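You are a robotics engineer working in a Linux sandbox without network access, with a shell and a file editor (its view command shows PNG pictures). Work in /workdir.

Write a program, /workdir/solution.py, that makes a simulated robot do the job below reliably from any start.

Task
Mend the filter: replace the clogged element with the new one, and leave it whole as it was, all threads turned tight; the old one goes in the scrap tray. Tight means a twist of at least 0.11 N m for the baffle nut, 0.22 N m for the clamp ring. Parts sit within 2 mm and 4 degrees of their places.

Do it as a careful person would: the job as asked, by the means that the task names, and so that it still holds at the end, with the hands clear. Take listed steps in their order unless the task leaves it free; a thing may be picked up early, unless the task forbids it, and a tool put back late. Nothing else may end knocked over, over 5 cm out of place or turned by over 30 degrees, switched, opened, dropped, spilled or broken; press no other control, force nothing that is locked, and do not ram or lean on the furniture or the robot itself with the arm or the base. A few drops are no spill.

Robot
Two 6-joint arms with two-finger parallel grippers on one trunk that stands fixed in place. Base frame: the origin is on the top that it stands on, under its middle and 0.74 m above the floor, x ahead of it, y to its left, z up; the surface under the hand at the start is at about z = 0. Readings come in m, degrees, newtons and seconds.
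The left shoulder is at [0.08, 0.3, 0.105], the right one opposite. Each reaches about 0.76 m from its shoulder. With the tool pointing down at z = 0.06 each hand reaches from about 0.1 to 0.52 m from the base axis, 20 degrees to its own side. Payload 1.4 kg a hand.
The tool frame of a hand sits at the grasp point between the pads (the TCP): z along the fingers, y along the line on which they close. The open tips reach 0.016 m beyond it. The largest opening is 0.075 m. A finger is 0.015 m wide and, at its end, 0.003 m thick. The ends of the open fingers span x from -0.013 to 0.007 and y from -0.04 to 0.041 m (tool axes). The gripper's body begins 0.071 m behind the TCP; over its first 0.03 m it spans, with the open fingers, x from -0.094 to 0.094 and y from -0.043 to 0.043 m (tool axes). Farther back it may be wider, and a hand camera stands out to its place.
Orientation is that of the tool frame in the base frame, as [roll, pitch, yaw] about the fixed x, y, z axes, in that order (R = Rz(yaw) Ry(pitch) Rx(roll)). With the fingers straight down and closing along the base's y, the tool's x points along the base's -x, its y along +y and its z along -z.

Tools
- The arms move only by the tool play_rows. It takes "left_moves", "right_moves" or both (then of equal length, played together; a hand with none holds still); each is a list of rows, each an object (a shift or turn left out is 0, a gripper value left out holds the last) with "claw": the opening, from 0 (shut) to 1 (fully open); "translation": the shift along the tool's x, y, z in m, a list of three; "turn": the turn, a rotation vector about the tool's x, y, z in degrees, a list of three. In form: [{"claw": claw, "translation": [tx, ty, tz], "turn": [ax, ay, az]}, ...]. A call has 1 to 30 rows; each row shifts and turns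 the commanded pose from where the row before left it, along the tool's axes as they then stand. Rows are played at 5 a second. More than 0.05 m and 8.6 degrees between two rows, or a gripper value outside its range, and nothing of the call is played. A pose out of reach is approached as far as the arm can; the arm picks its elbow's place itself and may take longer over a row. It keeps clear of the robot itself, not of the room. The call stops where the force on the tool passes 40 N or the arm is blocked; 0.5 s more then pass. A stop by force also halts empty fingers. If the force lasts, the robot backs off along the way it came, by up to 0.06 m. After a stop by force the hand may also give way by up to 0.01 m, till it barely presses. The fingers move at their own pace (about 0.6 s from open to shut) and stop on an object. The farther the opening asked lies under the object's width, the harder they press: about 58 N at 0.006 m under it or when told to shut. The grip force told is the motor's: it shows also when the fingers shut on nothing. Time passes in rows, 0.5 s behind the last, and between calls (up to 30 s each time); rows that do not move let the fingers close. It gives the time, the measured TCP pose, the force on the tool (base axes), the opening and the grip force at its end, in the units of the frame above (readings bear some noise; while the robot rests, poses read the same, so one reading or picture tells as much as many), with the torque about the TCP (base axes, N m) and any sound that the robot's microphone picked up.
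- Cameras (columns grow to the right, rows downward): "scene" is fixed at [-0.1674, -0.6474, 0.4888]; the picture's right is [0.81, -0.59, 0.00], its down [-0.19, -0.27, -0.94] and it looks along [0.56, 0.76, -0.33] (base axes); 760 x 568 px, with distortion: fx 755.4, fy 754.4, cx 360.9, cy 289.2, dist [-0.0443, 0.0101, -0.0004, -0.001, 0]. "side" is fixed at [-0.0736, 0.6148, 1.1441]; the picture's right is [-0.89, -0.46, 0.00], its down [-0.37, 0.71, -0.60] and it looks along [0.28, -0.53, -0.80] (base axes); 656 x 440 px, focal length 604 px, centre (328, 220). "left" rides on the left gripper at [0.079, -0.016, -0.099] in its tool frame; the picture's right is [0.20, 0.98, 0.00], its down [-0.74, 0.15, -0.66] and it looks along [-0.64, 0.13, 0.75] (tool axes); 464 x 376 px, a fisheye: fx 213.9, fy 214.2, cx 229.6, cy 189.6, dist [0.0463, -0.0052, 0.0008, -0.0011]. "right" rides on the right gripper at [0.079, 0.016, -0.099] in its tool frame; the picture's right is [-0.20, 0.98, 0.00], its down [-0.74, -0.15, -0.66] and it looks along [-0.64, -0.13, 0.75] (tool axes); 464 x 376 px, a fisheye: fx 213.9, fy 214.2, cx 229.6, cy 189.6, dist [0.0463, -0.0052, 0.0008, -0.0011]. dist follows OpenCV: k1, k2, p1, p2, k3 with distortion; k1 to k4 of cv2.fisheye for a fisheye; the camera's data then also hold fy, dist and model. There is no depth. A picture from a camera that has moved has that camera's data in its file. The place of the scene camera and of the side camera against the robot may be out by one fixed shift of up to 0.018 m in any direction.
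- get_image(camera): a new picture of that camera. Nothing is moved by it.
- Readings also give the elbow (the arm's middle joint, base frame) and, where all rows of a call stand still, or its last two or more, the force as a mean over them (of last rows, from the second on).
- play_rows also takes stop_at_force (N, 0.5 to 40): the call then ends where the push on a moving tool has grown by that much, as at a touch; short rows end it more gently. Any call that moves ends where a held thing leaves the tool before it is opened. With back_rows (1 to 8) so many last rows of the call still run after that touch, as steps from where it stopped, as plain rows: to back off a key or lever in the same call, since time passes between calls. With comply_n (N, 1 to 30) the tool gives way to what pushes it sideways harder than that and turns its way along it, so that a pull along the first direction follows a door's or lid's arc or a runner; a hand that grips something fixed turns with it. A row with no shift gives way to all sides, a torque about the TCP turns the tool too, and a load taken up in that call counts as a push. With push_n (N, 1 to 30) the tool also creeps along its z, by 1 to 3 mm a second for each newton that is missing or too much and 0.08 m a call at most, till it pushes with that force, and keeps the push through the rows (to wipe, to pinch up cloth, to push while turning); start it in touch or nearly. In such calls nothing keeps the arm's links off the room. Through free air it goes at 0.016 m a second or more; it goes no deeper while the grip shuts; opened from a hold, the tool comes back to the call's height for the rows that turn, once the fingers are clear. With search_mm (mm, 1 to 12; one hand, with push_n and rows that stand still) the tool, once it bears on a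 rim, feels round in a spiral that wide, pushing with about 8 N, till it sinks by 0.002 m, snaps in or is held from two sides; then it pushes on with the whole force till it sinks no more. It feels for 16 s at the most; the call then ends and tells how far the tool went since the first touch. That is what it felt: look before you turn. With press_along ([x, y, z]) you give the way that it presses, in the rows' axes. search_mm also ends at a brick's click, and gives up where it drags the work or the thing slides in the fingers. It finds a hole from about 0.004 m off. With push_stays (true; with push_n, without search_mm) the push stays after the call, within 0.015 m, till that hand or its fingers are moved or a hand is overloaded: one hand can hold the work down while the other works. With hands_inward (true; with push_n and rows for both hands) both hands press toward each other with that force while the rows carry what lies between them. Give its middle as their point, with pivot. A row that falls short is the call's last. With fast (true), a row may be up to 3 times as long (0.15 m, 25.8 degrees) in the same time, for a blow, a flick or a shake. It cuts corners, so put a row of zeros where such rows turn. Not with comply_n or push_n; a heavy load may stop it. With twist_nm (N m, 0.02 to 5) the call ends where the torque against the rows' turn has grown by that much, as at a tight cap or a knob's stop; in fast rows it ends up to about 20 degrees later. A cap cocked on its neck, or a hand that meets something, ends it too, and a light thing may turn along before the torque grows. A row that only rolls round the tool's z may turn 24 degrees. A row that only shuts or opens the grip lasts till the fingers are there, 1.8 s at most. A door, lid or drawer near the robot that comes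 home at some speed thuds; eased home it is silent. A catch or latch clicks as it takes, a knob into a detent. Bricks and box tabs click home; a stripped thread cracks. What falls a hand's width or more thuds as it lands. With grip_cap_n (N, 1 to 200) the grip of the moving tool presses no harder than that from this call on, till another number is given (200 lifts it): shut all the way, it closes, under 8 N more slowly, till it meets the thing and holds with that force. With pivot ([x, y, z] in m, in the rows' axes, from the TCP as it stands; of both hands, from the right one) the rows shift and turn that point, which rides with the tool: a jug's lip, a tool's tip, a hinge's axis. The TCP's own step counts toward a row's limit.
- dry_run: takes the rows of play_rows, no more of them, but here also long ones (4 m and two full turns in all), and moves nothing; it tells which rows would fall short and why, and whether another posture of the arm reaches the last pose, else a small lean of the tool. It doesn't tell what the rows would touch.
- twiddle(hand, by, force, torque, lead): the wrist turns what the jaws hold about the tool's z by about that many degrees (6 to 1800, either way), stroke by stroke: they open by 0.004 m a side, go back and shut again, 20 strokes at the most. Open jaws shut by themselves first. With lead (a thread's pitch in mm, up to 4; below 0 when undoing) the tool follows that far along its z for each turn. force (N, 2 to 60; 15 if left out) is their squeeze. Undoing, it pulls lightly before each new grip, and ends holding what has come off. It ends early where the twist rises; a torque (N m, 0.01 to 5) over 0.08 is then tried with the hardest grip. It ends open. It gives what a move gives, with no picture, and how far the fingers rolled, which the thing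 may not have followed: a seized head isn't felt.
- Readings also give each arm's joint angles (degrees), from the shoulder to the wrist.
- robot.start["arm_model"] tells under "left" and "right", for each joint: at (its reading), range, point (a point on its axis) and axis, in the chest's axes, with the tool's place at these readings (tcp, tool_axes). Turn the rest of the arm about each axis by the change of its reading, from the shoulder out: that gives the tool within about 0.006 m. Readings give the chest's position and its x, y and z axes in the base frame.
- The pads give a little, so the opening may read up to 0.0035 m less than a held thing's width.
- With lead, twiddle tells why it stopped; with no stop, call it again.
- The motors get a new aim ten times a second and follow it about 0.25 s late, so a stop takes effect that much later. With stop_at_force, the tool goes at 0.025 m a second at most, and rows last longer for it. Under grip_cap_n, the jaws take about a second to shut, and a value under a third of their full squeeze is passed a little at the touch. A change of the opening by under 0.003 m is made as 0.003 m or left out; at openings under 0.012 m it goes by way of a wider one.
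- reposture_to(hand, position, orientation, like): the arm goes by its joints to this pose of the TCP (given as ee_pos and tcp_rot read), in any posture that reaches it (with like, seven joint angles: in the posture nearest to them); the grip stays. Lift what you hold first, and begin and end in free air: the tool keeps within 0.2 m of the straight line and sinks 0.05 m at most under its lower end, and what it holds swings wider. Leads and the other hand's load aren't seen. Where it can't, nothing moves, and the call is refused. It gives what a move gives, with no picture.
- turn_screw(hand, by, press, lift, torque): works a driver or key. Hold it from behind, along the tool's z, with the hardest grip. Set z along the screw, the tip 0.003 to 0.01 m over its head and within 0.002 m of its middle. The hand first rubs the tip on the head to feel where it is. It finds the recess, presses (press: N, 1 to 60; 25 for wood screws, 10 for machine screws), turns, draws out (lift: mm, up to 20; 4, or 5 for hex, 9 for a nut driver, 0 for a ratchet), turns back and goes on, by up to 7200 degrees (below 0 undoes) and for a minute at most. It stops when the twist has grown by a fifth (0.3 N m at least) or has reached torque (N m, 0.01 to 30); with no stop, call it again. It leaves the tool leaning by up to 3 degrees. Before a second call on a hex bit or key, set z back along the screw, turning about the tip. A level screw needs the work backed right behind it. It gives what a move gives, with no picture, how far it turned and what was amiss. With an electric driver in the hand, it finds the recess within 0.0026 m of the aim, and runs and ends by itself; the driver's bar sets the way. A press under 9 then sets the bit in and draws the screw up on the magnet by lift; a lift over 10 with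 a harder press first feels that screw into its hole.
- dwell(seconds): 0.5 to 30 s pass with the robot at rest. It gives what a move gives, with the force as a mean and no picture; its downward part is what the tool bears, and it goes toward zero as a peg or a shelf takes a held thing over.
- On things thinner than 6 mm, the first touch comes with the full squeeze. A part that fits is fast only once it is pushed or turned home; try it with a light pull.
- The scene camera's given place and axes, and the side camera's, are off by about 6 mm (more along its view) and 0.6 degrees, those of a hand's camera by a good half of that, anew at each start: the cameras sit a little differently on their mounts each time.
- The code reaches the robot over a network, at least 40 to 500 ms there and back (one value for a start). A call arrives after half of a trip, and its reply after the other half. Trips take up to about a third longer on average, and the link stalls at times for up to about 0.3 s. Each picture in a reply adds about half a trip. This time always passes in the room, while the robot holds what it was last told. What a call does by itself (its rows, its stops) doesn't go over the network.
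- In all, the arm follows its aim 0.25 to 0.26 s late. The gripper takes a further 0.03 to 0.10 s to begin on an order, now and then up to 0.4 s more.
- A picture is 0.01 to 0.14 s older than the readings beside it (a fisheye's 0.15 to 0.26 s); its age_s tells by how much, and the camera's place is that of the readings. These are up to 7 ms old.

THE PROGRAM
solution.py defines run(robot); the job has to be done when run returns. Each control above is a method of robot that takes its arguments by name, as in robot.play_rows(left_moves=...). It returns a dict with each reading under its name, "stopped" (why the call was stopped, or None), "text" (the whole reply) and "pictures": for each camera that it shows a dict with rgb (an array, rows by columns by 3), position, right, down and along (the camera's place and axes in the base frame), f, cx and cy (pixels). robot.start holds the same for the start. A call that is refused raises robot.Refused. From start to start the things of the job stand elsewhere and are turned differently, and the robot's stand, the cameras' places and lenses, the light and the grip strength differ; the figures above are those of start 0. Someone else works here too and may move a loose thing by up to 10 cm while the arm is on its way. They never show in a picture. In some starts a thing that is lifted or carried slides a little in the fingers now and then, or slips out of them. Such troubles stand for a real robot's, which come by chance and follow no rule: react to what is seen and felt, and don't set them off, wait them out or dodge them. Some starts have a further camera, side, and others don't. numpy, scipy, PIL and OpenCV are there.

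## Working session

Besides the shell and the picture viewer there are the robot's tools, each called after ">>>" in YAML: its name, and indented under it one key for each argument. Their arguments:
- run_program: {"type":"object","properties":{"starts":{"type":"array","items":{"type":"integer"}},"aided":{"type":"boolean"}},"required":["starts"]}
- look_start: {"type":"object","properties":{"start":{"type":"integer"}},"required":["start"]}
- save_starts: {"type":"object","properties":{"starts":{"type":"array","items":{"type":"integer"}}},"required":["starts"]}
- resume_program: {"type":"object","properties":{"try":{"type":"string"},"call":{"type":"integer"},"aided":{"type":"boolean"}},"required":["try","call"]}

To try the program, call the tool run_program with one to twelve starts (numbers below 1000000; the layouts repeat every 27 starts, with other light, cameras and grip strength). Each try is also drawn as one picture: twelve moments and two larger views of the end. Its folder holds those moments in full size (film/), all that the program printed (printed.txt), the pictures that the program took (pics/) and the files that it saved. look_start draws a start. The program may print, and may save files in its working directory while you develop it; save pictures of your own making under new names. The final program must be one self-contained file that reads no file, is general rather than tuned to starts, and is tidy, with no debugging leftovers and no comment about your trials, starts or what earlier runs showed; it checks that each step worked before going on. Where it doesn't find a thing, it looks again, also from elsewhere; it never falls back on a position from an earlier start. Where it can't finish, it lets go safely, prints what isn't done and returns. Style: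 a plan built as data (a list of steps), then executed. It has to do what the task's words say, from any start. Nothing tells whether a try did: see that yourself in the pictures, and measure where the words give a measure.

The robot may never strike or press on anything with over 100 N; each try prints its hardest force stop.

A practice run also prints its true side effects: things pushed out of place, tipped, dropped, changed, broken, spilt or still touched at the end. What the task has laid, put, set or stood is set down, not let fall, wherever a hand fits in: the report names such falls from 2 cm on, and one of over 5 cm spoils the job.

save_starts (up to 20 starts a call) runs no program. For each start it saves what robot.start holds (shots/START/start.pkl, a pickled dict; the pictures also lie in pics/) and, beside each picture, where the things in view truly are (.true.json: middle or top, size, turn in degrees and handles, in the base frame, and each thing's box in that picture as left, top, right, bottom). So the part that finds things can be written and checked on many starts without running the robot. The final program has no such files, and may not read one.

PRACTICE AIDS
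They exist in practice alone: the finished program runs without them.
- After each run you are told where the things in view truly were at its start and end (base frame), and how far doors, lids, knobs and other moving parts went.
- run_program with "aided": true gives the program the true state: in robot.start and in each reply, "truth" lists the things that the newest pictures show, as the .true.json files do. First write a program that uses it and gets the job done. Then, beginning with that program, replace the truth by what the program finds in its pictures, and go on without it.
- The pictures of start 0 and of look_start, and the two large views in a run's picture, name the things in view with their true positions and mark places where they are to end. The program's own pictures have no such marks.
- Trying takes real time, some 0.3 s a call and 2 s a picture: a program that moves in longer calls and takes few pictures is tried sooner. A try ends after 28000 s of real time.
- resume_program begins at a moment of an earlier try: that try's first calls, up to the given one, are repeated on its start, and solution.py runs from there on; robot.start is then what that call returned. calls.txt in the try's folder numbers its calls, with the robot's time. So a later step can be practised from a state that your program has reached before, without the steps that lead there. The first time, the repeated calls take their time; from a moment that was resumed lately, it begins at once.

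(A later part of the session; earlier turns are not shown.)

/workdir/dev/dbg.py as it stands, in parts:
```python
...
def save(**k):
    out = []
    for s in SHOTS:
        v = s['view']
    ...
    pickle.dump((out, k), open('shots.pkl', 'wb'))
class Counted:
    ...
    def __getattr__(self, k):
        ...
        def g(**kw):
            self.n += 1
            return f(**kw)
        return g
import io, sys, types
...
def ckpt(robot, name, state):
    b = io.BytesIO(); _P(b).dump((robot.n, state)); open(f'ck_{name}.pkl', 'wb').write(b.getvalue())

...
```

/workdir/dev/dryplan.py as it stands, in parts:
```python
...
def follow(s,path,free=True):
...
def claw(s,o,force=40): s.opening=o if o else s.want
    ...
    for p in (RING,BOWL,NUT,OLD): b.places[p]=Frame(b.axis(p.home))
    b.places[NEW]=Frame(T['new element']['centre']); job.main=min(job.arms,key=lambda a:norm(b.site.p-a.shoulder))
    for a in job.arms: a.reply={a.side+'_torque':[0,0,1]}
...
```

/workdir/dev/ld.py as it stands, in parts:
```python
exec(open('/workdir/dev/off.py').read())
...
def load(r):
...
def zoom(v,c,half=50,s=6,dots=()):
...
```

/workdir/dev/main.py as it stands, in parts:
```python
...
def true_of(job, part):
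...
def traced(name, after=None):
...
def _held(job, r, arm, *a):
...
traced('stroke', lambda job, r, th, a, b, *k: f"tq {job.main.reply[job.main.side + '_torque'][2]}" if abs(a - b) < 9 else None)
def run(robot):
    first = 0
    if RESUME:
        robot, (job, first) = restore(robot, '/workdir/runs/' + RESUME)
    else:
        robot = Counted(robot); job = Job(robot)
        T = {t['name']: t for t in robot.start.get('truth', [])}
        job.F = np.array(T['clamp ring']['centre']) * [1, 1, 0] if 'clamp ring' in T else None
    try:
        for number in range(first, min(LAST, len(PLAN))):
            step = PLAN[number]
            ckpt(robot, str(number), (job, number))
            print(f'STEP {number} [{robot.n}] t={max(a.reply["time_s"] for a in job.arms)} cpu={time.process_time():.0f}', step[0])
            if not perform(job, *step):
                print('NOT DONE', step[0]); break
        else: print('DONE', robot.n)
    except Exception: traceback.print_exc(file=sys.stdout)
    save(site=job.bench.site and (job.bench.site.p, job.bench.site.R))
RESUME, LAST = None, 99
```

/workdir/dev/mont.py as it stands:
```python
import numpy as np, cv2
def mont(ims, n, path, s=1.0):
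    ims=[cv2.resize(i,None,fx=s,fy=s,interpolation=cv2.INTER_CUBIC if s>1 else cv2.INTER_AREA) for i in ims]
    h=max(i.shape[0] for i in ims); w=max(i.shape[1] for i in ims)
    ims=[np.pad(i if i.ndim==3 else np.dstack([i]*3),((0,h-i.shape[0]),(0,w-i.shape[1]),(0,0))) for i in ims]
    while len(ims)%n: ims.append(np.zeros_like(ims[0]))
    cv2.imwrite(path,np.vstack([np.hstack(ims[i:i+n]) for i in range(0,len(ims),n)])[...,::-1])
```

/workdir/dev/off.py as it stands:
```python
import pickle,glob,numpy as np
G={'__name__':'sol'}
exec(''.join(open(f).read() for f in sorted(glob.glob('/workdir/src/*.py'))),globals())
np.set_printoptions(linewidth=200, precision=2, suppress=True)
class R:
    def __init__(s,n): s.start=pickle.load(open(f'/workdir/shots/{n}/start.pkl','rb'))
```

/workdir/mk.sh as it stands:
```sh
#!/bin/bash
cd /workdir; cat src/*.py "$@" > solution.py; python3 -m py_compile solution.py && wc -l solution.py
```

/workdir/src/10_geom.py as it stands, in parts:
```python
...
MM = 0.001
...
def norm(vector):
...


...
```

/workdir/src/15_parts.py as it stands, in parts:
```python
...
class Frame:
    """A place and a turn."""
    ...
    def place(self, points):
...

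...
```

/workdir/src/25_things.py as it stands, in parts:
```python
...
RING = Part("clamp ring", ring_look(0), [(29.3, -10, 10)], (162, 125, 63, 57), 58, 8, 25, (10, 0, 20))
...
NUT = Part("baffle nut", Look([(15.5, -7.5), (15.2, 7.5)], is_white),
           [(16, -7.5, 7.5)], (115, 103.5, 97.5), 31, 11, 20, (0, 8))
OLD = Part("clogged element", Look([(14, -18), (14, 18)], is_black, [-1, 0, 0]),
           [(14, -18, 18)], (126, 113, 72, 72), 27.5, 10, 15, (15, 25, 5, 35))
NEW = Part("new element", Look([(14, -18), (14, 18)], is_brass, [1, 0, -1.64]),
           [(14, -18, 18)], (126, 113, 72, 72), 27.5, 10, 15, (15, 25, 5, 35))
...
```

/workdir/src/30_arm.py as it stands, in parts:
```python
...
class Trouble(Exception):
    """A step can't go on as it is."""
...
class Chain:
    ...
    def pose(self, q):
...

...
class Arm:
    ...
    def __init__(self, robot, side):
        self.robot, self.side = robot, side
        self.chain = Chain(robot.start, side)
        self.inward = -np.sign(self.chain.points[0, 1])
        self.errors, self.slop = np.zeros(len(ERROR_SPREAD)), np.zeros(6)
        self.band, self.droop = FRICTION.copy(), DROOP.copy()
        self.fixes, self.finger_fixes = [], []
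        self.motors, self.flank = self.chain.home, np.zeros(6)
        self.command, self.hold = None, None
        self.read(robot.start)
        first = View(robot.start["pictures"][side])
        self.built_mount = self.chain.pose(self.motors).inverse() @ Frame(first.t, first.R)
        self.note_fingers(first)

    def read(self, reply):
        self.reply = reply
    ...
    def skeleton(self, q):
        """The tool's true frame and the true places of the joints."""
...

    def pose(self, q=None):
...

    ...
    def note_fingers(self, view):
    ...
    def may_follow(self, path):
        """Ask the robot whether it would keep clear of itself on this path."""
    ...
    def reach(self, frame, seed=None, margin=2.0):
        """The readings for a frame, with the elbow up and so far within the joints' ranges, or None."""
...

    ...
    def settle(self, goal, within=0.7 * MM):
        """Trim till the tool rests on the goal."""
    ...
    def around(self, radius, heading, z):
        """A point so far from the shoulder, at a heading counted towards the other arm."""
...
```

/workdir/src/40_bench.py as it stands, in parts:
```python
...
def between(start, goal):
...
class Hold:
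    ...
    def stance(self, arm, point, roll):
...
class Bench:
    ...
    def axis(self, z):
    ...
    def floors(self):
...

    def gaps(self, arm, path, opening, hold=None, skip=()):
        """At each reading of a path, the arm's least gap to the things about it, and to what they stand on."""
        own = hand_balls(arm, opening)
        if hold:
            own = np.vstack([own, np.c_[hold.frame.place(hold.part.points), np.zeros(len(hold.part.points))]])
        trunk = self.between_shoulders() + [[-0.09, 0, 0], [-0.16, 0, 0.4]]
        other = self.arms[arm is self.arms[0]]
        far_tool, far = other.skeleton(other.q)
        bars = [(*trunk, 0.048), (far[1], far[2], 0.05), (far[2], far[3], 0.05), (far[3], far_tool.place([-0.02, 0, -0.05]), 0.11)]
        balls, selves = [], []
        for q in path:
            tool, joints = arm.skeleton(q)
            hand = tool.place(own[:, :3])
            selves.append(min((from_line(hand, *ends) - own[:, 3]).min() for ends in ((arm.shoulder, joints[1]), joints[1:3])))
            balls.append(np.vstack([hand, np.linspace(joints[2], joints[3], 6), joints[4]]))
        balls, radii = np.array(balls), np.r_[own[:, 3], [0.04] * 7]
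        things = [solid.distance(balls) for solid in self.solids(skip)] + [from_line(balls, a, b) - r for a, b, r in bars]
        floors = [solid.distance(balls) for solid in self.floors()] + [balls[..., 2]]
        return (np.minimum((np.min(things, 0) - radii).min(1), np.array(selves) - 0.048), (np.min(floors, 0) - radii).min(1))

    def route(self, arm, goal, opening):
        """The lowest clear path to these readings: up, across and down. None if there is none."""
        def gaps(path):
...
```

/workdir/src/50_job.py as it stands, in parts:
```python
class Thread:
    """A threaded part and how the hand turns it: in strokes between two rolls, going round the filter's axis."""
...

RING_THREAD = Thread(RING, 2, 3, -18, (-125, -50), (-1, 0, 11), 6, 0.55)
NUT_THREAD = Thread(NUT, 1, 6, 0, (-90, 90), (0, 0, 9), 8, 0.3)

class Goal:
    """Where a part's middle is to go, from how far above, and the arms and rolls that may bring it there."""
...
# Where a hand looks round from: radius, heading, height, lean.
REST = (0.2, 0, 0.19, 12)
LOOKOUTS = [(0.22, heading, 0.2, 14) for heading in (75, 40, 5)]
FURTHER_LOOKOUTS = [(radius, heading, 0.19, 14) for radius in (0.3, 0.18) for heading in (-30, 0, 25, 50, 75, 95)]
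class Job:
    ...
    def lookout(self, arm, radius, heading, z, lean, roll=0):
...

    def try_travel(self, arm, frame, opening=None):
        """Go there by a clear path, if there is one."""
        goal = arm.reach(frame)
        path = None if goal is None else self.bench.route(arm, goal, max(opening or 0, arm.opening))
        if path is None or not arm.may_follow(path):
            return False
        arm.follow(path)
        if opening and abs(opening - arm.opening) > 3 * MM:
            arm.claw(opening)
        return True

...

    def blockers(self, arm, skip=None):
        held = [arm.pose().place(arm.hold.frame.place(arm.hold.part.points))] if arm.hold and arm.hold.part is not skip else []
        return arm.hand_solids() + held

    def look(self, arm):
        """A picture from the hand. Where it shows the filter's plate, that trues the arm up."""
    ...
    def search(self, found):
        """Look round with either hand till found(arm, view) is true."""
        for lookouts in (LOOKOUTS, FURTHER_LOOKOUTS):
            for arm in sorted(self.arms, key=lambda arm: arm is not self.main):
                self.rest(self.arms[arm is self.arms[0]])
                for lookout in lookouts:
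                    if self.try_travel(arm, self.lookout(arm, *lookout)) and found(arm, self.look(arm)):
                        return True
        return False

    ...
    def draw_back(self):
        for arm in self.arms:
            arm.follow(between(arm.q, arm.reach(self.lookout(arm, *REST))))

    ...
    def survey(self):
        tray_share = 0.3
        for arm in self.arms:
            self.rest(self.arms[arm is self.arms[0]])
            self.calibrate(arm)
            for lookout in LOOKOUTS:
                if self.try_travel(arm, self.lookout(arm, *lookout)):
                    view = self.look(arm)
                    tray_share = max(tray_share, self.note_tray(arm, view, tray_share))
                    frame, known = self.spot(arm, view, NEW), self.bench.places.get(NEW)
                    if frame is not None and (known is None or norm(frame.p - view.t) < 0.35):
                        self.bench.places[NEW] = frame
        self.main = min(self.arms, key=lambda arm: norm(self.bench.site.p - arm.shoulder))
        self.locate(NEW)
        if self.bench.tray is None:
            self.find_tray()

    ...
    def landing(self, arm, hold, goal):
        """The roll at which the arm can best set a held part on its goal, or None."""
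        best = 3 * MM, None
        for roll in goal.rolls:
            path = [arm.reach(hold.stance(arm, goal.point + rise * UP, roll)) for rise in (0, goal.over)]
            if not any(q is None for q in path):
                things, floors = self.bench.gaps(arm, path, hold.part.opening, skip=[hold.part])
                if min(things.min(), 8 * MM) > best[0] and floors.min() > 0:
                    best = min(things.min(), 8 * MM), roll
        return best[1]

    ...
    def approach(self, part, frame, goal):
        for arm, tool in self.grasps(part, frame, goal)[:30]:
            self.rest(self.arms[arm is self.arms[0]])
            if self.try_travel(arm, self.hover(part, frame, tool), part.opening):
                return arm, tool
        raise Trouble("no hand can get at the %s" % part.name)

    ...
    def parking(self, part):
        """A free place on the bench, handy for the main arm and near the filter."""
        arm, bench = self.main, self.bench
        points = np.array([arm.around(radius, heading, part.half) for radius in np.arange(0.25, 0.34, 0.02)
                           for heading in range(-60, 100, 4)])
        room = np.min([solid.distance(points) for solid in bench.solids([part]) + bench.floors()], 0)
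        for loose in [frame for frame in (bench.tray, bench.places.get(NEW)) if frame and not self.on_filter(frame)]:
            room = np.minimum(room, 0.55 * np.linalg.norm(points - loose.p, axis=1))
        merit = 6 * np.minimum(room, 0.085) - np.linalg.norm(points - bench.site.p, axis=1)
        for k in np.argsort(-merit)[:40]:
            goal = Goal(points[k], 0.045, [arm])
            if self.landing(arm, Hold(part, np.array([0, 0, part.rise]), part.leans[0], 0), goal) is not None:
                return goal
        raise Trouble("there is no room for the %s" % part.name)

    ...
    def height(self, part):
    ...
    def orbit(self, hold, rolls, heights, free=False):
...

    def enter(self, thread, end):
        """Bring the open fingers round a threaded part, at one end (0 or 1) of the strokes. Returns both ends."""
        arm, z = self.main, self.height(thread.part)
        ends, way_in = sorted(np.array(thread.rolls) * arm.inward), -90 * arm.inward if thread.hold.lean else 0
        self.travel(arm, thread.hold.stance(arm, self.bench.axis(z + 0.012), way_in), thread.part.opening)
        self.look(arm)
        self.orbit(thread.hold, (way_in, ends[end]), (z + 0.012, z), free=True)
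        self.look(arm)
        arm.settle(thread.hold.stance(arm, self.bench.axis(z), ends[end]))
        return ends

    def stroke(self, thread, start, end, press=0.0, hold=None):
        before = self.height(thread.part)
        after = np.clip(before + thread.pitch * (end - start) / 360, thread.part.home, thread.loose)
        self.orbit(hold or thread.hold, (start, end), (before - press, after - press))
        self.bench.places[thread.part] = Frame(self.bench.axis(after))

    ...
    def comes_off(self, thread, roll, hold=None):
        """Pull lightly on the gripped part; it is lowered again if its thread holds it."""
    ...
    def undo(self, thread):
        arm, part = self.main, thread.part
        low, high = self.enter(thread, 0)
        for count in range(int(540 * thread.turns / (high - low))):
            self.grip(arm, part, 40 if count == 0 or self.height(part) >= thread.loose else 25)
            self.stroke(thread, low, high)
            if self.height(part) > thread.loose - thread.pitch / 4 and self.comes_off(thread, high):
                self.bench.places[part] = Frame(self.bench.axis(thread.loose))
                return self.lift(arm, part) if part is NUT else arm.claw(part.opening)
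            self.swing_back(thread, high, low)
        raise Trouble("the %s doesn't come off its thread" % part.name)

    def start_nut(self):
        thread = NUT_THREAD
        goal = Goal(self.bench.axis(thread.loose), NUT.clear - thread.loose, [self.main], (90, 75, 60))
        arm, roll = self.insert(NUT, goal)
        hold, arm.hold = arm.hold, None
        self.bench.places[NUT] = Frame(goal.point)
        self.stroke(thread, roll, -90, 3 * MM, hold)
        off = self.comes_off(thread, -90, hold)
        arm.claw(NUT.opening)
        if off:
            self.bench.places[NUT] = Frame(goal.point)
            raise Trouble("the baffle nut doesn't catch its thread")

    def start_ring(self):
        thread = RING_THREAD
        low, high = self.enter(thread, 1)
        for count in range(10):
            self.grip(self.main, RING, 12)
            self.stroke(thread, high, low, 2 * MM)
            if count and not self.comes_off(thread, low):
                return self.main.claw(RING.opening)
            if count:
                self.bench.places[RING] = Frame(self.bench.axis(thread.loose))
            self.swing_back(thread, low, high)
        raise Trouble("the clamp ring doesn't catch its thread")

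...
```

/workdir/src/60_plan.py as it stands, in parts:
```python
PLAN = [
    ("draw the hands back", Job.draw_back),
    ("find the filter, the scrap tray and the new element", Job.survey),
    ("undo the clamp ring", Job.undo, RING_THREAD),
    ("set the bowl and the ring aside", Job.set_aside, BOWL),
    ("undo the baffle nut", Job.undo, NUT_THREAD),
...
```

```bash
cd /workdir && cat > dev/ed.py <<'EOF'
import sys
def sub(path, *pairs):
    s = open('/workdir/' + path).read()
    for a, b in zip(pairs[::2], pairs[1::2]):
        if s.count(a) != 1: print('!! %d matches in %s: %s' % (s.count(a), path, a[:70])); continue
        s = s.replace(a, b)
    open('/workdir/' + path, 'w').write(s)
def cut(path, start, end, new):
    s = open('/workdir/' + path).read()
    a = s.index(start); b = s.index(end, a) if end else len(s)
    open('/workdir/' + path, 'w').write(s[:a] + new + s[b:])
EOF
python3 - <<'EOF'
exec(open('/workdir/dev/ed.py').read())
sub('src/40_bench.py',
'''    def gaps(self, arm, path, opening, hold=None, skip=()):
        """At each reading of a path, the arm's least gap to the things about it, and to what they stand on."""
''','''    def gaps(self, arm, path, opening, hold=None, skip=()):
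        """At each reading of a path, the arm's least gap to the things about it, and to what they stand on.

        The other arm is taken to be at rest.
        """
''',
"far_tool, far = other.skeleton(other.q)","far_tool, far = other.skeleton(other.resting)")
sub('src/30_arm.py',
'''        self.note_fingers(first)
''','''        self.note_fingers(first)
        self.resting = self.reach(self.stance(self.around(0.2, -10, 0.19), 12))
''')
sub('src/50_job.py',
'''REST = (0.2, 0, 0.19, 12)
''','',
'''        goal = arm.reach(frame)
        path = None''','''        self.rest(self.arms[arm is self.arms[0]]) if not resting else None
        goal = arm.reach(frame)
        path = None''')
cut('src/50_job.py','    def try_travel','    def blockers','''    def go(self, arm, goal, opening):
        path = None if goal is None else self.bench.route(arm, goal, opening)
        if path is None or not arm.may_follow(path):
            return False
        arm.follow(path)
        return True

    def rest(self, arm):
        if np.abs(arm.q - arm.resting).max() > 5 and not self.go(arm, arm.resting, arm.opening):
            raise Trouble("the %s arm finds no clear way back" % arm.side)

    def try_travel(self, arm, frame, opening=None):
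        """Put the other arm at rest and go there by a clear path, if there is one."""
        self.rest(self.arms[arm is self.arms[0]])
        if opening and arm.opening < opening - 3 * MM:
            arm.claw(opening)
        if not self.go(arm, arm.reach(frame), arm.opening):
            return False
        if opening and arm.opening > opening + 3 * MM:
            arm.claw(opening)
        return True

    def travel(self, arm, frame, opening=None):
        if not self.try_travel(arm, frame, opening):
            raise Trouble("the %s arm finds no clear way" % arm.side)

''')
sub('src/50_job.py',
'''                self.rest(self.arms[arm is self.arms[0]])
                for lookout''','''                for lookout''',
"arm.follow(between(arm.q, arm.reach(self.lookout(arm, *REST))))","arm.follow(between(arm.q, arm.resting))",
'''            self.rest(self.arms[arm is self.arms[0]])
            if self.try_travel(arm, self.hover''','''            if self.try_travel(arm, self.hover''',
"key=lambda arm: norm(self.bench.site.p - arm.shoulder))","key=lambda arm: norm(self.bench.site.p - arm.shoulder) - 0.02 * arm.inward)",
"6 * np.minimum(room, 0.085)","6 * np.minimum(room, 0.1)",
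"RING_THREAD = Thread(RING, 2, 3, -18, (-125, -50),","RING_THREAD = Thread(RING, 2, 3, -18, (-130, -45),",
"NUT_THREAD = Thread(NUT, 1, 6, 0, (-90, 90),","NUT_THREAD = Thread(NUT, 1, 6, 0, (-100, 100),",
'''        goal = Goal(self.bench.axis(thread.loose), NUT.clear - thread.loose, [self.main], (90, 75, 60))''',
'''        low, high = self.sweep(thread)[1:]
        goal = Goal(self.bench.axis(thread.loose), NUT.clear - thread.loose, [self.main], (high - 10, high - 25))''',
"self.stroke(thread, roll, -90, 3 * MM, hold)","self.stroke(thread, roll, low + 10, 3 * MM, hold)",
"self.comes_off(thread, -90, hold)","self.comes_off(thread, low + 10, hold)")
cut('src/50_job.py','    def enter','    def stroke','''    def sweep(self, thread):
        """The roll at which the hand comes to a threaded part, and the two ends of the strokes that it can reach."""
        arm = self.main
        ends = [-90 * arm.inward if thread.hold.lean else 90] * 3
        low, high = sorted(np.array(thread.rolls) * arm.inward)
        for end, step in ((1, -5), (2, 5)):
            while low <= ends[end] + step <= high and not any(
                    arm.reach(thread.hold.stance(arm, self.bench.axis(z), ends[end] + step)) is None
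                    for z in (thread.part.home, thread.loose + 0.01)):
                ends[end] += step
        if ends[2] - ends[1] < 25:
            raise Trouble("the hand has no room to turn the %s" % thread.part.name)
        return ends

    def enter(self, thread, undoing):
        """Bring the open fingers round a threaded part, ready for a stroke. Returns the strokes' ends."""
        arm, z = self.main, self.height(thread.part)
        way_in, low, high = self.sweep(thread)
        self.travel(arm, thread.hold.stance(arm, self.bench.axis(z + 0.01), way_in), thread.part.opening)
        self.look(arm)
        self.orbit(thread.hold, (way_in, low if undoing else high), (z + 0.01, z), free=True)
        self.look(arm)
        arm.settle(thread.hold.stance(arm, self.bench.axis(z), low if undoing else high))
        return low, high

''')
s=open('src/50_job.py').read().replace("self.enter(thread, 0)","self.enter(thread, undoing=True)").replace("self.enter(thread, 1)","self.enter(thread, undoing=False)")
open('src/50_job.py','w').write(s)
sub('dev/dryplan.py',"key=lambda a:norm(b.site.p-a.shoulder))","key=lambda a:norm(b.site.p-a.shoulder)-.02*a.inward)")
EOF
cat > dryall.sh <<'EOF'
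cd /workdir; (python3 dev/dryplan.py 0 1 2 3 4 5 6 7 8 9 10 11 12 13 > /tmp/a.txt 2>&1 &  python3 dev/dryplan.py 14 15 16 17 18 19 20 21 22 23 24 25 26 > /tmp/b.txt 2>&1; wait); cat /tmp/a.txt /tmp/b.txt
EOF
bash dryall.sh
```

```text
0 bowl:r l14 r0 g16 @ [121 -57] @ [ 305 -352] clog:l l15 r-0 g8 new :r l25 r0 g27 baff:r l-0 r0 g71 bowl:r l14 r0 g56 rows 2494 cpu 9
1 bowl:l l14 r0 g16 @ [120  58] @ [361 434] clog:l l15 r0 g8 new :l l15 r0 g28 baff:l l-0 r0 g74 bowl:l l14 r-0 g56 rows 2494 cpu 10
2 bowl:r l14 r0 g16 @ [ 272 -168] @ [ 367 -257] clog:l l15 r-0 g8 new :l l15 r-0 g48 baff:r l-0 r-44 g25 bowl:r l14 r0 g58 rows 2484 cpu 9
3 bowl:r l14 r0 g16 @ [ 316 -164] @ [ 310 -300] clog:l l15 r-0 g8 new :r l15 r0 g35 baff:r l-0 r0 g51 bowl:r l14 r0 g74 rows 2513 cpu 9
4 bowl:l l14 r-0 g16 @ [120  57] @ [281 183] clog:l l15 r-0 g8 new :l l15 r-29 g30 baff:l l-0 r-0 g31 bowl:l l14 r-0 g56 rows 2464 cpu 10
5 bowl:r l14 r0 g16 @ [120 -57] @ [ 324 -356] clog:l l15 r0 g8 new :r l15 r0 g37 baff:r l-0 r0 g58 bowl:r l14 r0 g56 rows 2484 cpu 9
6 bowl:r l14 r0 g16 @ [ 308 -265] @ [ 86 -51] clog:l l15 r0 g8 new :r l15 r49 g30 baff:r l-0 r-26 g17 bowl:r l14 r0 g52 rows 2514 cpu 9
7 bowl:l l14 r-0 g16 @ [120  57] @ [377 209] clog:l l15 r-0 g8 new :l l25 r-40 g31 baff:l l-0 r63 g26 bowl:l l14 r-0 g56 rows 2485 cpu 10
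8 bowl:r l14 r-0 g16 @ [ 300 -231] @ [ 86 -51] clog:l l15 r-0 g8 new :r l15 r-29 g17 baff:r l-0 r-26 g17 bowl:r l14 r0 g50 rows 2510 cpu 9
9 bowl:l l14 r0 g16 @ [288 198] @ [ 94 -28] clog:l l15 r0 g8 new :l l15 r19 g25 baff:l l-0 r-9 g26 bowl:l l14 r-19 g25 rows 2434 cpu 9
10 bowl:r l14 r-0 g16 @ [ 295 -215] @ [ 86 -52] clog:l l15 r0 g8 new :r l15 r-0 g27 baff:r l-0 r-43 g23 bowl:r l14 r-0 g54 rows 2489 cpu 9
11 bowl:r l14 r-0 g16 @ [126 -38] @ [ 369 -278] clog:l l15 r-0 g8 new :r l15 r29 g29 baff:r l-0 r-63 g29 bowl:r l14 r-0 g56 rows 2487 cpu 8
12 bowl:r l14 r0 g16 @ [120 -57] @ [ 367 -343] clog:l l15 r-0 g8 new :r l15 r-29 g28 baff:r l-0 r-44 g32 bowl:r l14 r0 g55 rows 2492 cpu 9
13 bowl:r l14 r-0 g16 @ [ 262 -153] @ [281 -55] clog:l l15 r-0 g8 new :r l35 r46 g29 baff:r l8 r76 g22 bowl:r l14 r-0 g35 rows 2503 cpu 8
14 bowl:r l14 r-0 g16 @ [263 -40] @ [ 310 -317] clog:l l15 r-0 g8 new :r l15 r-10 g28 baff:r l-0 r-9 g33 bowl:r l14 r-0 g28 rows 2519 cpu 9
15 bowl:r l14 r0 g16 @ [ 361 -166] @ [117  25] clog:l l15 r0 g8 new :r l15 r-19 g36 baff:r l-0 r0 g42 bowl:r l14 r0 g38 rows 2519 cpu 9
16 bowl:l l14 r-0 g16 @ [370 187] @ [117 -25] clog:l l15 r-0 g8 new :l l15 r-19 g33 baff:l l-0 r-0 g42 bowl:l l14 r-0 g33 rows 2480 cpu 10
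17 bowl:r l14 r-0 g16 @ [ 272 -168] @ [117  25] clog:l l15 r0 g8 new :r l15 r-29 g36 baff:r l-0 r-0 g42 bowl:r l14 r-0 g55 rows 2516 cpu 9
18 bowl:r l14 r-0 g16 @ [121 -58] @ [ 377 -209] clog:l l15 r-0 g8 new :r l15 r-19 g26 baff:r l-0 r63 g26 bowl:r l14 r-0 g55 rows 2460 cpu 10
19 bowl:r l14 r-0 g16 @ [ 343 -174] @ [ 310 -300] clog:l l15 r-0 g8 new :r l15 r-0 g28 baff:r l-0 r-0 g40 bowl:r l14 r-0 g53 rows 2505 cpu 9
20 bowl:r l14 r0 g16 @ [103 -54] @ [ 320 -374] clog:l l15 r0 g8 new :r l15 r0 g37 baff:r l-0 r0 g52 bowl:r l14 r0 g30 rows 2497 cpu 9
21 bowl:r l14 r0 g16 @ [117  25] @ [ 377 -209] clog:l l15 r-0 g8 new :r l15 r-19 g26 baff:r l-0 r63 g26 bowl:r l14 r0 g44 rows 2483 cpu 9
22 bowl:l l14 r0 g16 @ [120  57] @ [370 187] clog:l l15 r0 g8 new :r l15 r-0 g53 baff:l l-0 r54 g25 bowl:l l14 r0 g55 rows 2527 cpu 9
23 bowl:r l14 r0 g16 @ [94 28] @ [ 329 -281] clog:l l15 r-0 g8 new :r l15 r0 g33 baff:r l-0 r-35 g30 bowl:r l14 r0 g29 rows 2476 cpu 8
24 bowl:r l14 r-0 g16 @ [120 -58] @ [ 387 -346] clog:l l15 r0 g8 new :r l15 r-0 g31 baff:r l-0 r-0 g59 bowl:r l14 r-0 g54 rows 2503 cpu 9
25 bowl:r l14 r-0 g16 @ [ 272 -168] @ [120 -57] clog:l l15 r-0 g8 new :r l15 r10 g24 baff:r l-0 r-0 g42 bowl:r l14 r-0 g55 rows 2524 cpu 8
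26 bowl:l l14 r0 g16 @ [121  58] @ [383 231] clog:l l15 r0 g8 new :r l15 r-29 g26 baff:l l-0 r-92 g24 bowl:l l14 r0 g55 rows 2507 cpu 9
```

```bash
cd /workdir
./mk.sh dev/dbg.py dev/main.py
```

```text
1598 solution.py
```

>>> run_program:
  starts: [1,2]
  aided: true

```text
start 1: the program ran to its end; ended at 1096 s after 624 calls; force stops 0; side effects: none; picture: runs/023_start1/film.png
truly, at the start (base frame, m): new element middle [0.339, -0.025, 0.018], turned 115.0 degrees; filter bowl middle [0.26, 0.1, 0.098], turned -90.0 degrees; baffle nut middle [0.26, 0.1, 0.098], turned -90.0 degrees; clamp ring middle [0.26, 0.1, 0.057], turned -90.0 degrees; clogged element middle [0.26, 0.1, 0.072], turned -90.0 degrees; scrap top [0.27, 0.277, 0.004], turned -96.0 degrees; scrap tray middle [0.27, 0.277, 0.015], turned -96.0 degrees; filter leaflet middle [0.589, 0.1, 0.234], turned -90.0 degrees
truly, at the end (base frame, m): new element middle [0.339, -0.025, 0.018], turned 115.0 degrees; filter bowl middle [0.128, 0.061, 0.047], turned -122.0 degrees; baffle nut middle [0.36, 0.436, 0.008], turned -105.0 degrees; clamp ring middle [0.128, 0.061, 0.01], turned -99.0 degrees; clogged element middle [0.261, 0.1, 0.072], turned -84.0 degrees; scrap top [0.27, 0.277, 0.004], turned -96.0 degrees; scrap tray middle [0.27, 0.277, 0.015], turned -96.0 degrees; filter leaflet middle [0.589, 0.1, 0.234], turned -90.0 degrees
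t moved [ 8.4  6.9 -0. ] err [ 2.02 -0.77 -0.  ] tilt 0 share 0.67
  [27] fit<spot r new element moved [7.  9.2 0. ] err [ 1.54 -1.03  0.  ] tilt 0 share 0.67
  [31] fit<spot r new element moved [ 5.  10.4 -0. ] err [-2.41 -5.53 -0.  ] tilt 0 share 0.62 nofix
  [56] fit<spot l new element moved [ 9.  -5.9 -0. ] err [ 0.11 -1.46 -0.  ] tilt 0 share 0.75
  [60] note_tray left . 0.7103 -> 0.8019 [266.7 288.3   0. ]
  [60] fit<spot l new element moved [ 6.8 -5.2 -0. ] err [-0.71 -0.49 -0.  ] tilt 0 share 0.65
  [64] note_tray left . 0.8019 -> 0.8373 [267.6 288.1   0. ]
STEP 2 [64] t=92.2 cpu=5 undo the clamp ring
  [121] comes_off clamp ring 130 -> False 
  [127] comes_off clamp ring 130 -> True 
STEP 3 [128] t=243.9 cpu=6 set the bowl and the ring aside
  [128] parking bowl -> goal[134.  63.  47.] 
  [131] approach bowl [265.  110.8  98. ] goal[134.  63.  47.] -> (left [265.  110.8 100. ]) lean 14 q [45. -1. 94. 72. 88.  1.]
  [144] carry left goal[134.  63.  47.] -> 0 
  [146] fit<refit l bowl moved [ 0.4 -1.4  1. ] err [-0.73 -0.34  2.  ] tilt 1 share 0.67
  [146] refit left -> . hold [-1.6 -0.   2.1] lean 12.4 true [-1.   0.8  4. ] tilt 1
  [152] fit<confirm l bowl moved [0.7 0.9 0. ] err [-0.79 -1.31  0.  ] tilt 0 share 0.89
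STEP 4 [152] t=287.7 cpu=7 undo the baffle nut
  [225] comes_off baffle nut 100 -> True 
STEP 5 [226] t=518.3 cpu=8 set the baffle nut aside
  [226] parking baffle nut -> goal[349. 455.   8.] 
  [229] carry left goal[349. 455.   8.] -> 0 
  [231] fit<refit l baffle nut moved [4.1 2.7 0.4] err [ 0.48  3.59 -4.34] tilt 1 share 0.94 nofix
  [231] refit left -> . hold [-4.5  0.5 12.7] lean 0.9 true [-2.5 -2.4  8.3] tilt 1
  [237] fit<confirm l baffle nut moved [-5.5  1.2 -0. ] err [-3.93  4.92 -0.5 ] tilt 0 share 0.60 nofix
STEP 6 [237] t=536.5 cpu=9 put the clogged element in the scrap tray
  [240] approach clogged element [265.  110.8  72. ] goal[268. 288.  22.] -> (left [265.  110.8  82. ]) lean 15 q [ 45.  -4. 108.  59.  89.   2.]
Trying to put the clogged element in the scrap tray: the clogged element slipped out of the fingers.
Trying to put the clogged element in the scrap tray: the clogged element is nowhere to be seen.
Trying to put the clogged element in the scrap tray: the clogged element is nowhere to be seen.
  [547] fit<spot l clogged element moved None err None tilt 0 share 0.16
Trying to put the clogged element in the scrap tray: the clogged element is nowhere to be seen.
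NOT DONE put the clogged element in the scrap tray

start 2: the program ran to its end; ended at 520 s after 245 calls; force stops 0; side effects: af baffle is still touched; picture: runs/023_start2/film.png
truly, at the start (base frame, m): new element middle [0.128, 0.024, 0.018], turned -143.0 degrees; filter bowl middle [0.26, 0.0, 0.098], turned -90.0 degrees; baffle nut middle [0.26, 0.0, 0.098], turned -90.0 degrees; clamp ring middle [0.26, 0.0, 0.057], turned -90.0 degrees; clogged element middle [0.26, 0.0, 0.072], turned -90.0 degrees; scrap top [0.241, 0.21, 0.004], turned -63.0 degrees; scrap tray middle [0.241, 0.21, 0.015], turned -63.0 degrees; filter leaflet middle [0.589, 0.0, 0.234], turned -90.0 degrees
truly, at the end (base frame, m): new element middle [0.128, 0.024, 0.018], turned -143.0 degrees; filter bowl middle [0.285, -0.164, 0.047], turned -118.0 degrees; baffle nut middle [0.26, -0.001, 0.108], turned -51.0 degrees; clamp ring middle [0.286, -0.164, 0.01], turned -95.0 degrees; clogged element middle [0.26, 0.0, 0.072], turned -90.0 degrees; scrap top [0.241, 0.21, 0.004], turned -63.0 degrees; scrap tray middle [0.241, 0.21, 0.015], turned -63.0 degrees; filter leaflet middle [0.589, 0.0, 0.234], turned -90.0 degrees
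STEP 0 [0] t=0.0 cpu=1 draw the hands back
STEP 1 [4] t=9.2 cpu=1 find the filter, the scrap tray and the new element
  [23] note_tray right . 0.3 -> 0.6132 [245.  202.7   0. ]
  [23] fit<spot r new element moved [ 3.8 10.6 -0. ] err [-1.7   1.32 -0.  ] tilt 0 share 0.55
  [27] note_tray right . 0.6132 -> 0.6244 [242.5 203.    0. ]
  [27] fit<spot r new element moved [ 0.7 11.2 -0. ] err [-1.88  1.49 -0.  ] tilt 0 share 0.55
  [52] note_tray left . 0.6244 -> 0.5057 [242.5 203.    0. ]
  [52] fit<spot l new element moved [  2.7 -10.   -0. ] err [-1.42 -0.81 -0.  ] tilt 0 share 0.53
  [56] note_tray left . 0.6244 -> 0.7455 [243.2 202.4   0. ]
  [56] fit<spot l new element moved [ -2.2 -11.3  -0. ] err [-1.54 -0.33 -0.  ] tilt 0 share 0.53
STEP 2 [60] t=81.5 cpu=5 undo the clamp ring
  [137] comes_off clamp ring -60 -> False 
  [143] comes_off clamp ring -60 -> True 
STEP 3 [144] t=260.2 cpu=6 set the bowl and the ring aside
  [144] parking bowl -> goal[ 271. -176.   47.] 
  [147] approach bowl [251.3 -10.6  98. ] goal[ 271. -176.   47.] -> (right [251.3 -10.6 100. ]) lean 14 q [56. 18. 71. 77. 90.  1.]
  [158] carry right goal[ 271. -176.   47.] -> 0 
  [160] fit<refit r bowl moved [-0.7 -0.2  1. ] err [-0.31 -1.25  1.97] tilt 1 share 0.62
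  [160] refit right -> . hold [0.3 0.2 0.9] lean 13.2 true [-0.   1.1  3. ] tilt 1
  [166] fit<confirm r bowl moved [-0.8 -0.6 -0. ] err [ 2.07 -1.05 -0.  ] tilt 0 share 0.81
STEP 4 [166] t=297.5 cpu=7 undo the baffle nut
  [244] comes_off baffle nut 100 -> True 
STEP 5 [245] t=520.1 cpu=8 set the baffle nut aside
  [245] parking baffle nut -> goal[ 301. -302.    8.] 
Trying to set the baffle nut aside: the baffle nut can't be brought to its place.
  [245] parking baffle nut -> goal[ 301. -302.    8.] 
Trying to set the baffle nut aside: the baffle nut can't be brought to its place.
  [245] parking baffle nut -> goal[ 301. -302.    8.] 
Trying to set the baffle nut aside: the baffle nut can't be brought to its place.
  [245] parking baffle nut -> goal[ 301. -302.    8.] 
Trying to set the baffle nut aside: the baffle nut can't be brought to its place.
NOT DONE set the baffle nut aside
```

```bash
cd /workdir; sed -n '238,252p' runs/023_start1/calls.txt | cut -c1-260; echo; tail -6 runs/023_start2/calls.txt | cut -c1-260; python3 - <<'EOF'
exec(open('dev/ld.py').read())
S,k=pickle.load(open('runs/023_start1/shots.pkl','rb')); L=load('023_start1')
print([(i,s['tag']) for i,s in enumerate(S)][18:36])
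ims=[]
for i,(tag,v,tool,o) in enumerate(L):
    if tag.split(':')[0] in ('146','231','237','242','245'): ims.append(zoom(v,tool.p,80,3))
mont(ims,5,'v/m.png')
EOF
```

```text
238 537.9 s dry_run
239 544.6 s play_rows
240 546.2 s play_rows
241 547.4 s dwell
242 547.5 s get_image
243 550.6 s play_rows
244 551.7 s dwell
245 551.9 s get_image
246 553.5 s play_rows
247 555.0 s play_rows
248 557.4 s play_rows
249 560.2 s play_rows
250 561.2 s play_rows
251 562.1 s reposture_to
252 562.3 s dry_run

240 508.4 s play_rows
241 515.1 s play_rows
242 515.9 s play_rows
243 517.1 s play_rows
244 518.4 s play_rows
245 520.1 s play_rows
[(18, '136:confirm<take'), (19, '146:refit<g'), (20, '152:confirm<set_down'), (21, '158:enter<undo'), (22, '161:enter<undo'), (23, '231:refit<g'), (24, '237:confirm<set_down'), (25, '242:confirm<take'), (26, '245:confirm<take'), (27, '255:search<locate'), (28, '259:search<locate'), (29, '263:search<locate'), (30, '269:search<locate'), (31, '273:search<locate'), (32, '277:search<locate'), (33, '283:search<locate'), (34, '287:search<locate'), (35, '291:search<locate')]
```

View /workdir/v/m.png

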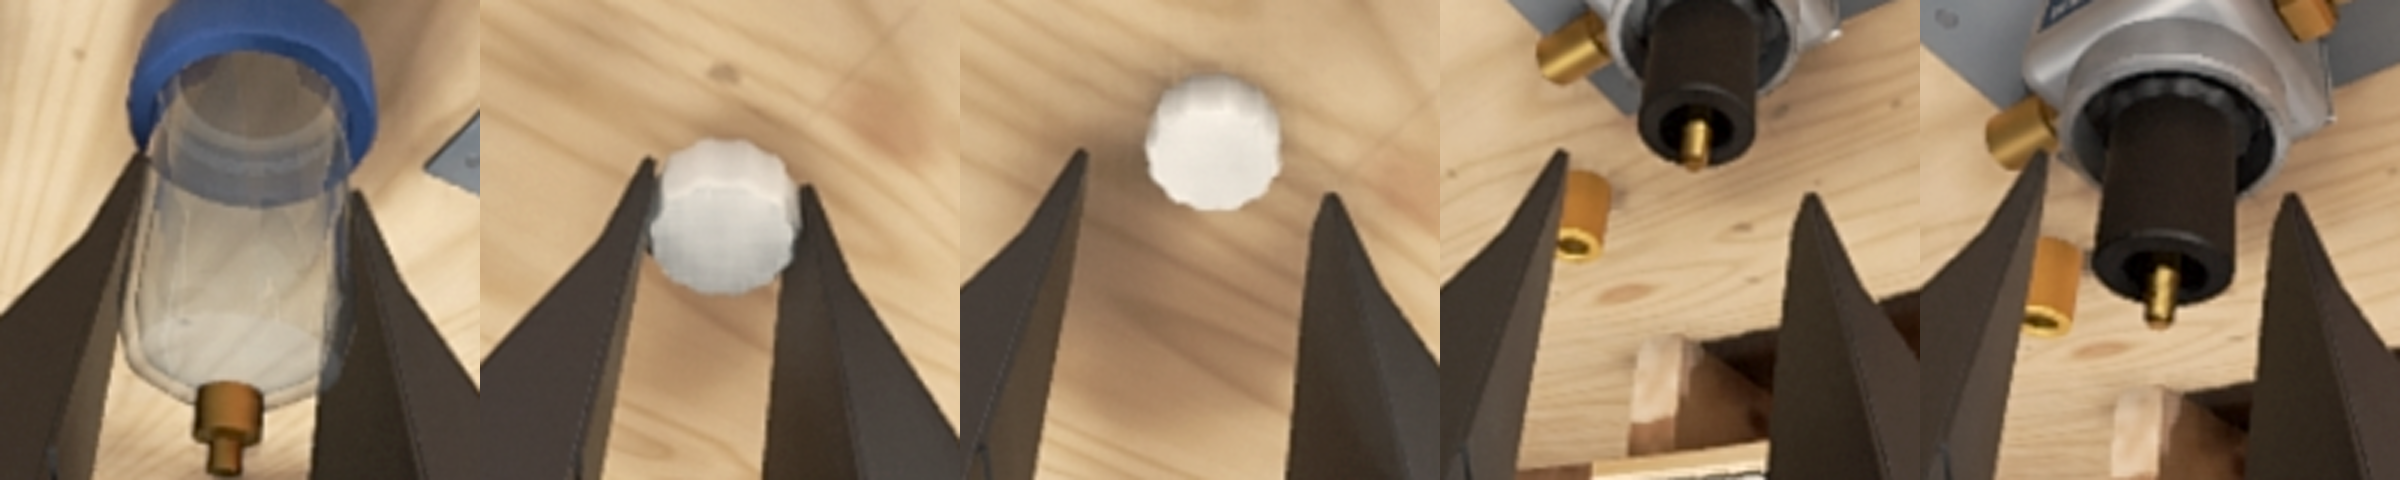

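```bash
cd /workdir && python3 - <<'EOF'
exec(open('/workdir/dev/ed.py').read())
sub('src/50_job.py',"best[0] and floors.min() > 0:","best[0] and floors.min() > -5 * MM:",
"(-100, 100), (0, 0, 9)","(-100, 100), (0, 0, 10)")
sub('dev/dbg.py','''            return f(**kw)
''','''            r = f(**kw)
            if k == 'play_rows':
                s = 'left' if 'left_moves' in kw else 'right'
                extra = {x: y for x, y in r.items() if 'sound' in x or 'hear' in x or 'micro' in x}
                open('log.txt', 'a').write(f"{self.n} t={r['time_s']} {s[0]} {sys._getframe(2).f_code.co_name}<{sys._getframe(3).f_code.co_name} n={len(kw[s + '_moves'])} p={r[s + '_ee_pos']} o={r[s + '_opening']} g={r[s + '_finger_force']} f={r[s + '_contact_force']} tq={r[s + '_torque']} {r['stopped'] or ''} {extra or ''}\\n")
                if extra or r['stopped']: print(f'  [{self.n}] !!', r['stopped'], extra, 'o', r[s + '_opening'])
            return r
''')
sub('dev/main.py','''def run(robot):''','''class Stop(Exception): pass
_locate = Job.locate
def _aided_locate(job, part):
    if CHEAT and part not in job.bench.places:
        r = job.arms[0].robot
        for cam in ('left', 'right', 'scene'):
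            r.get_image(camera=cam); t = true_of(job, part)
            if t: break
        print('  DROPPED', part.name, t and ((t[0] - job.bench.site.p) * 1e3, t[1:]), true_of(job, RING))
        ckpt(r, 'drop%d' % r.n, (job, NUMBER[0]))
        if t is None or (t[1] > 8 and (t[1] < 172 or part not in (OLD, NEW))): raise Stop()
        job.bench.places[part] = Frame(t[0])
    return _locate(job, part)
Job.locate = _aided_locate
NUMBER, CHEAT = [0], True
def _lifted(job, r, arm, part):
    arm.robot.get_image(camera=arm.side)
    return _held(job, r, arm) + f' z {arm.pose().place(arm.hold.middle)[2] * 1e3:.1f}'
traced('lift', _lifted)
def run(robot):''',"            step = PLAN[number]\n","            step = PLAN[number]; NUMBER[0] = number\n",
"    except Exception:","    except Stop: print('STOPPED')\n    except Exception:",
"    save(site=","    print('SUMMARY'.ljust(1500))\n    save(site=")
EOF
./mk.sh dev/dbg.py dev/main.py
```

```text
1625 solution.py
```

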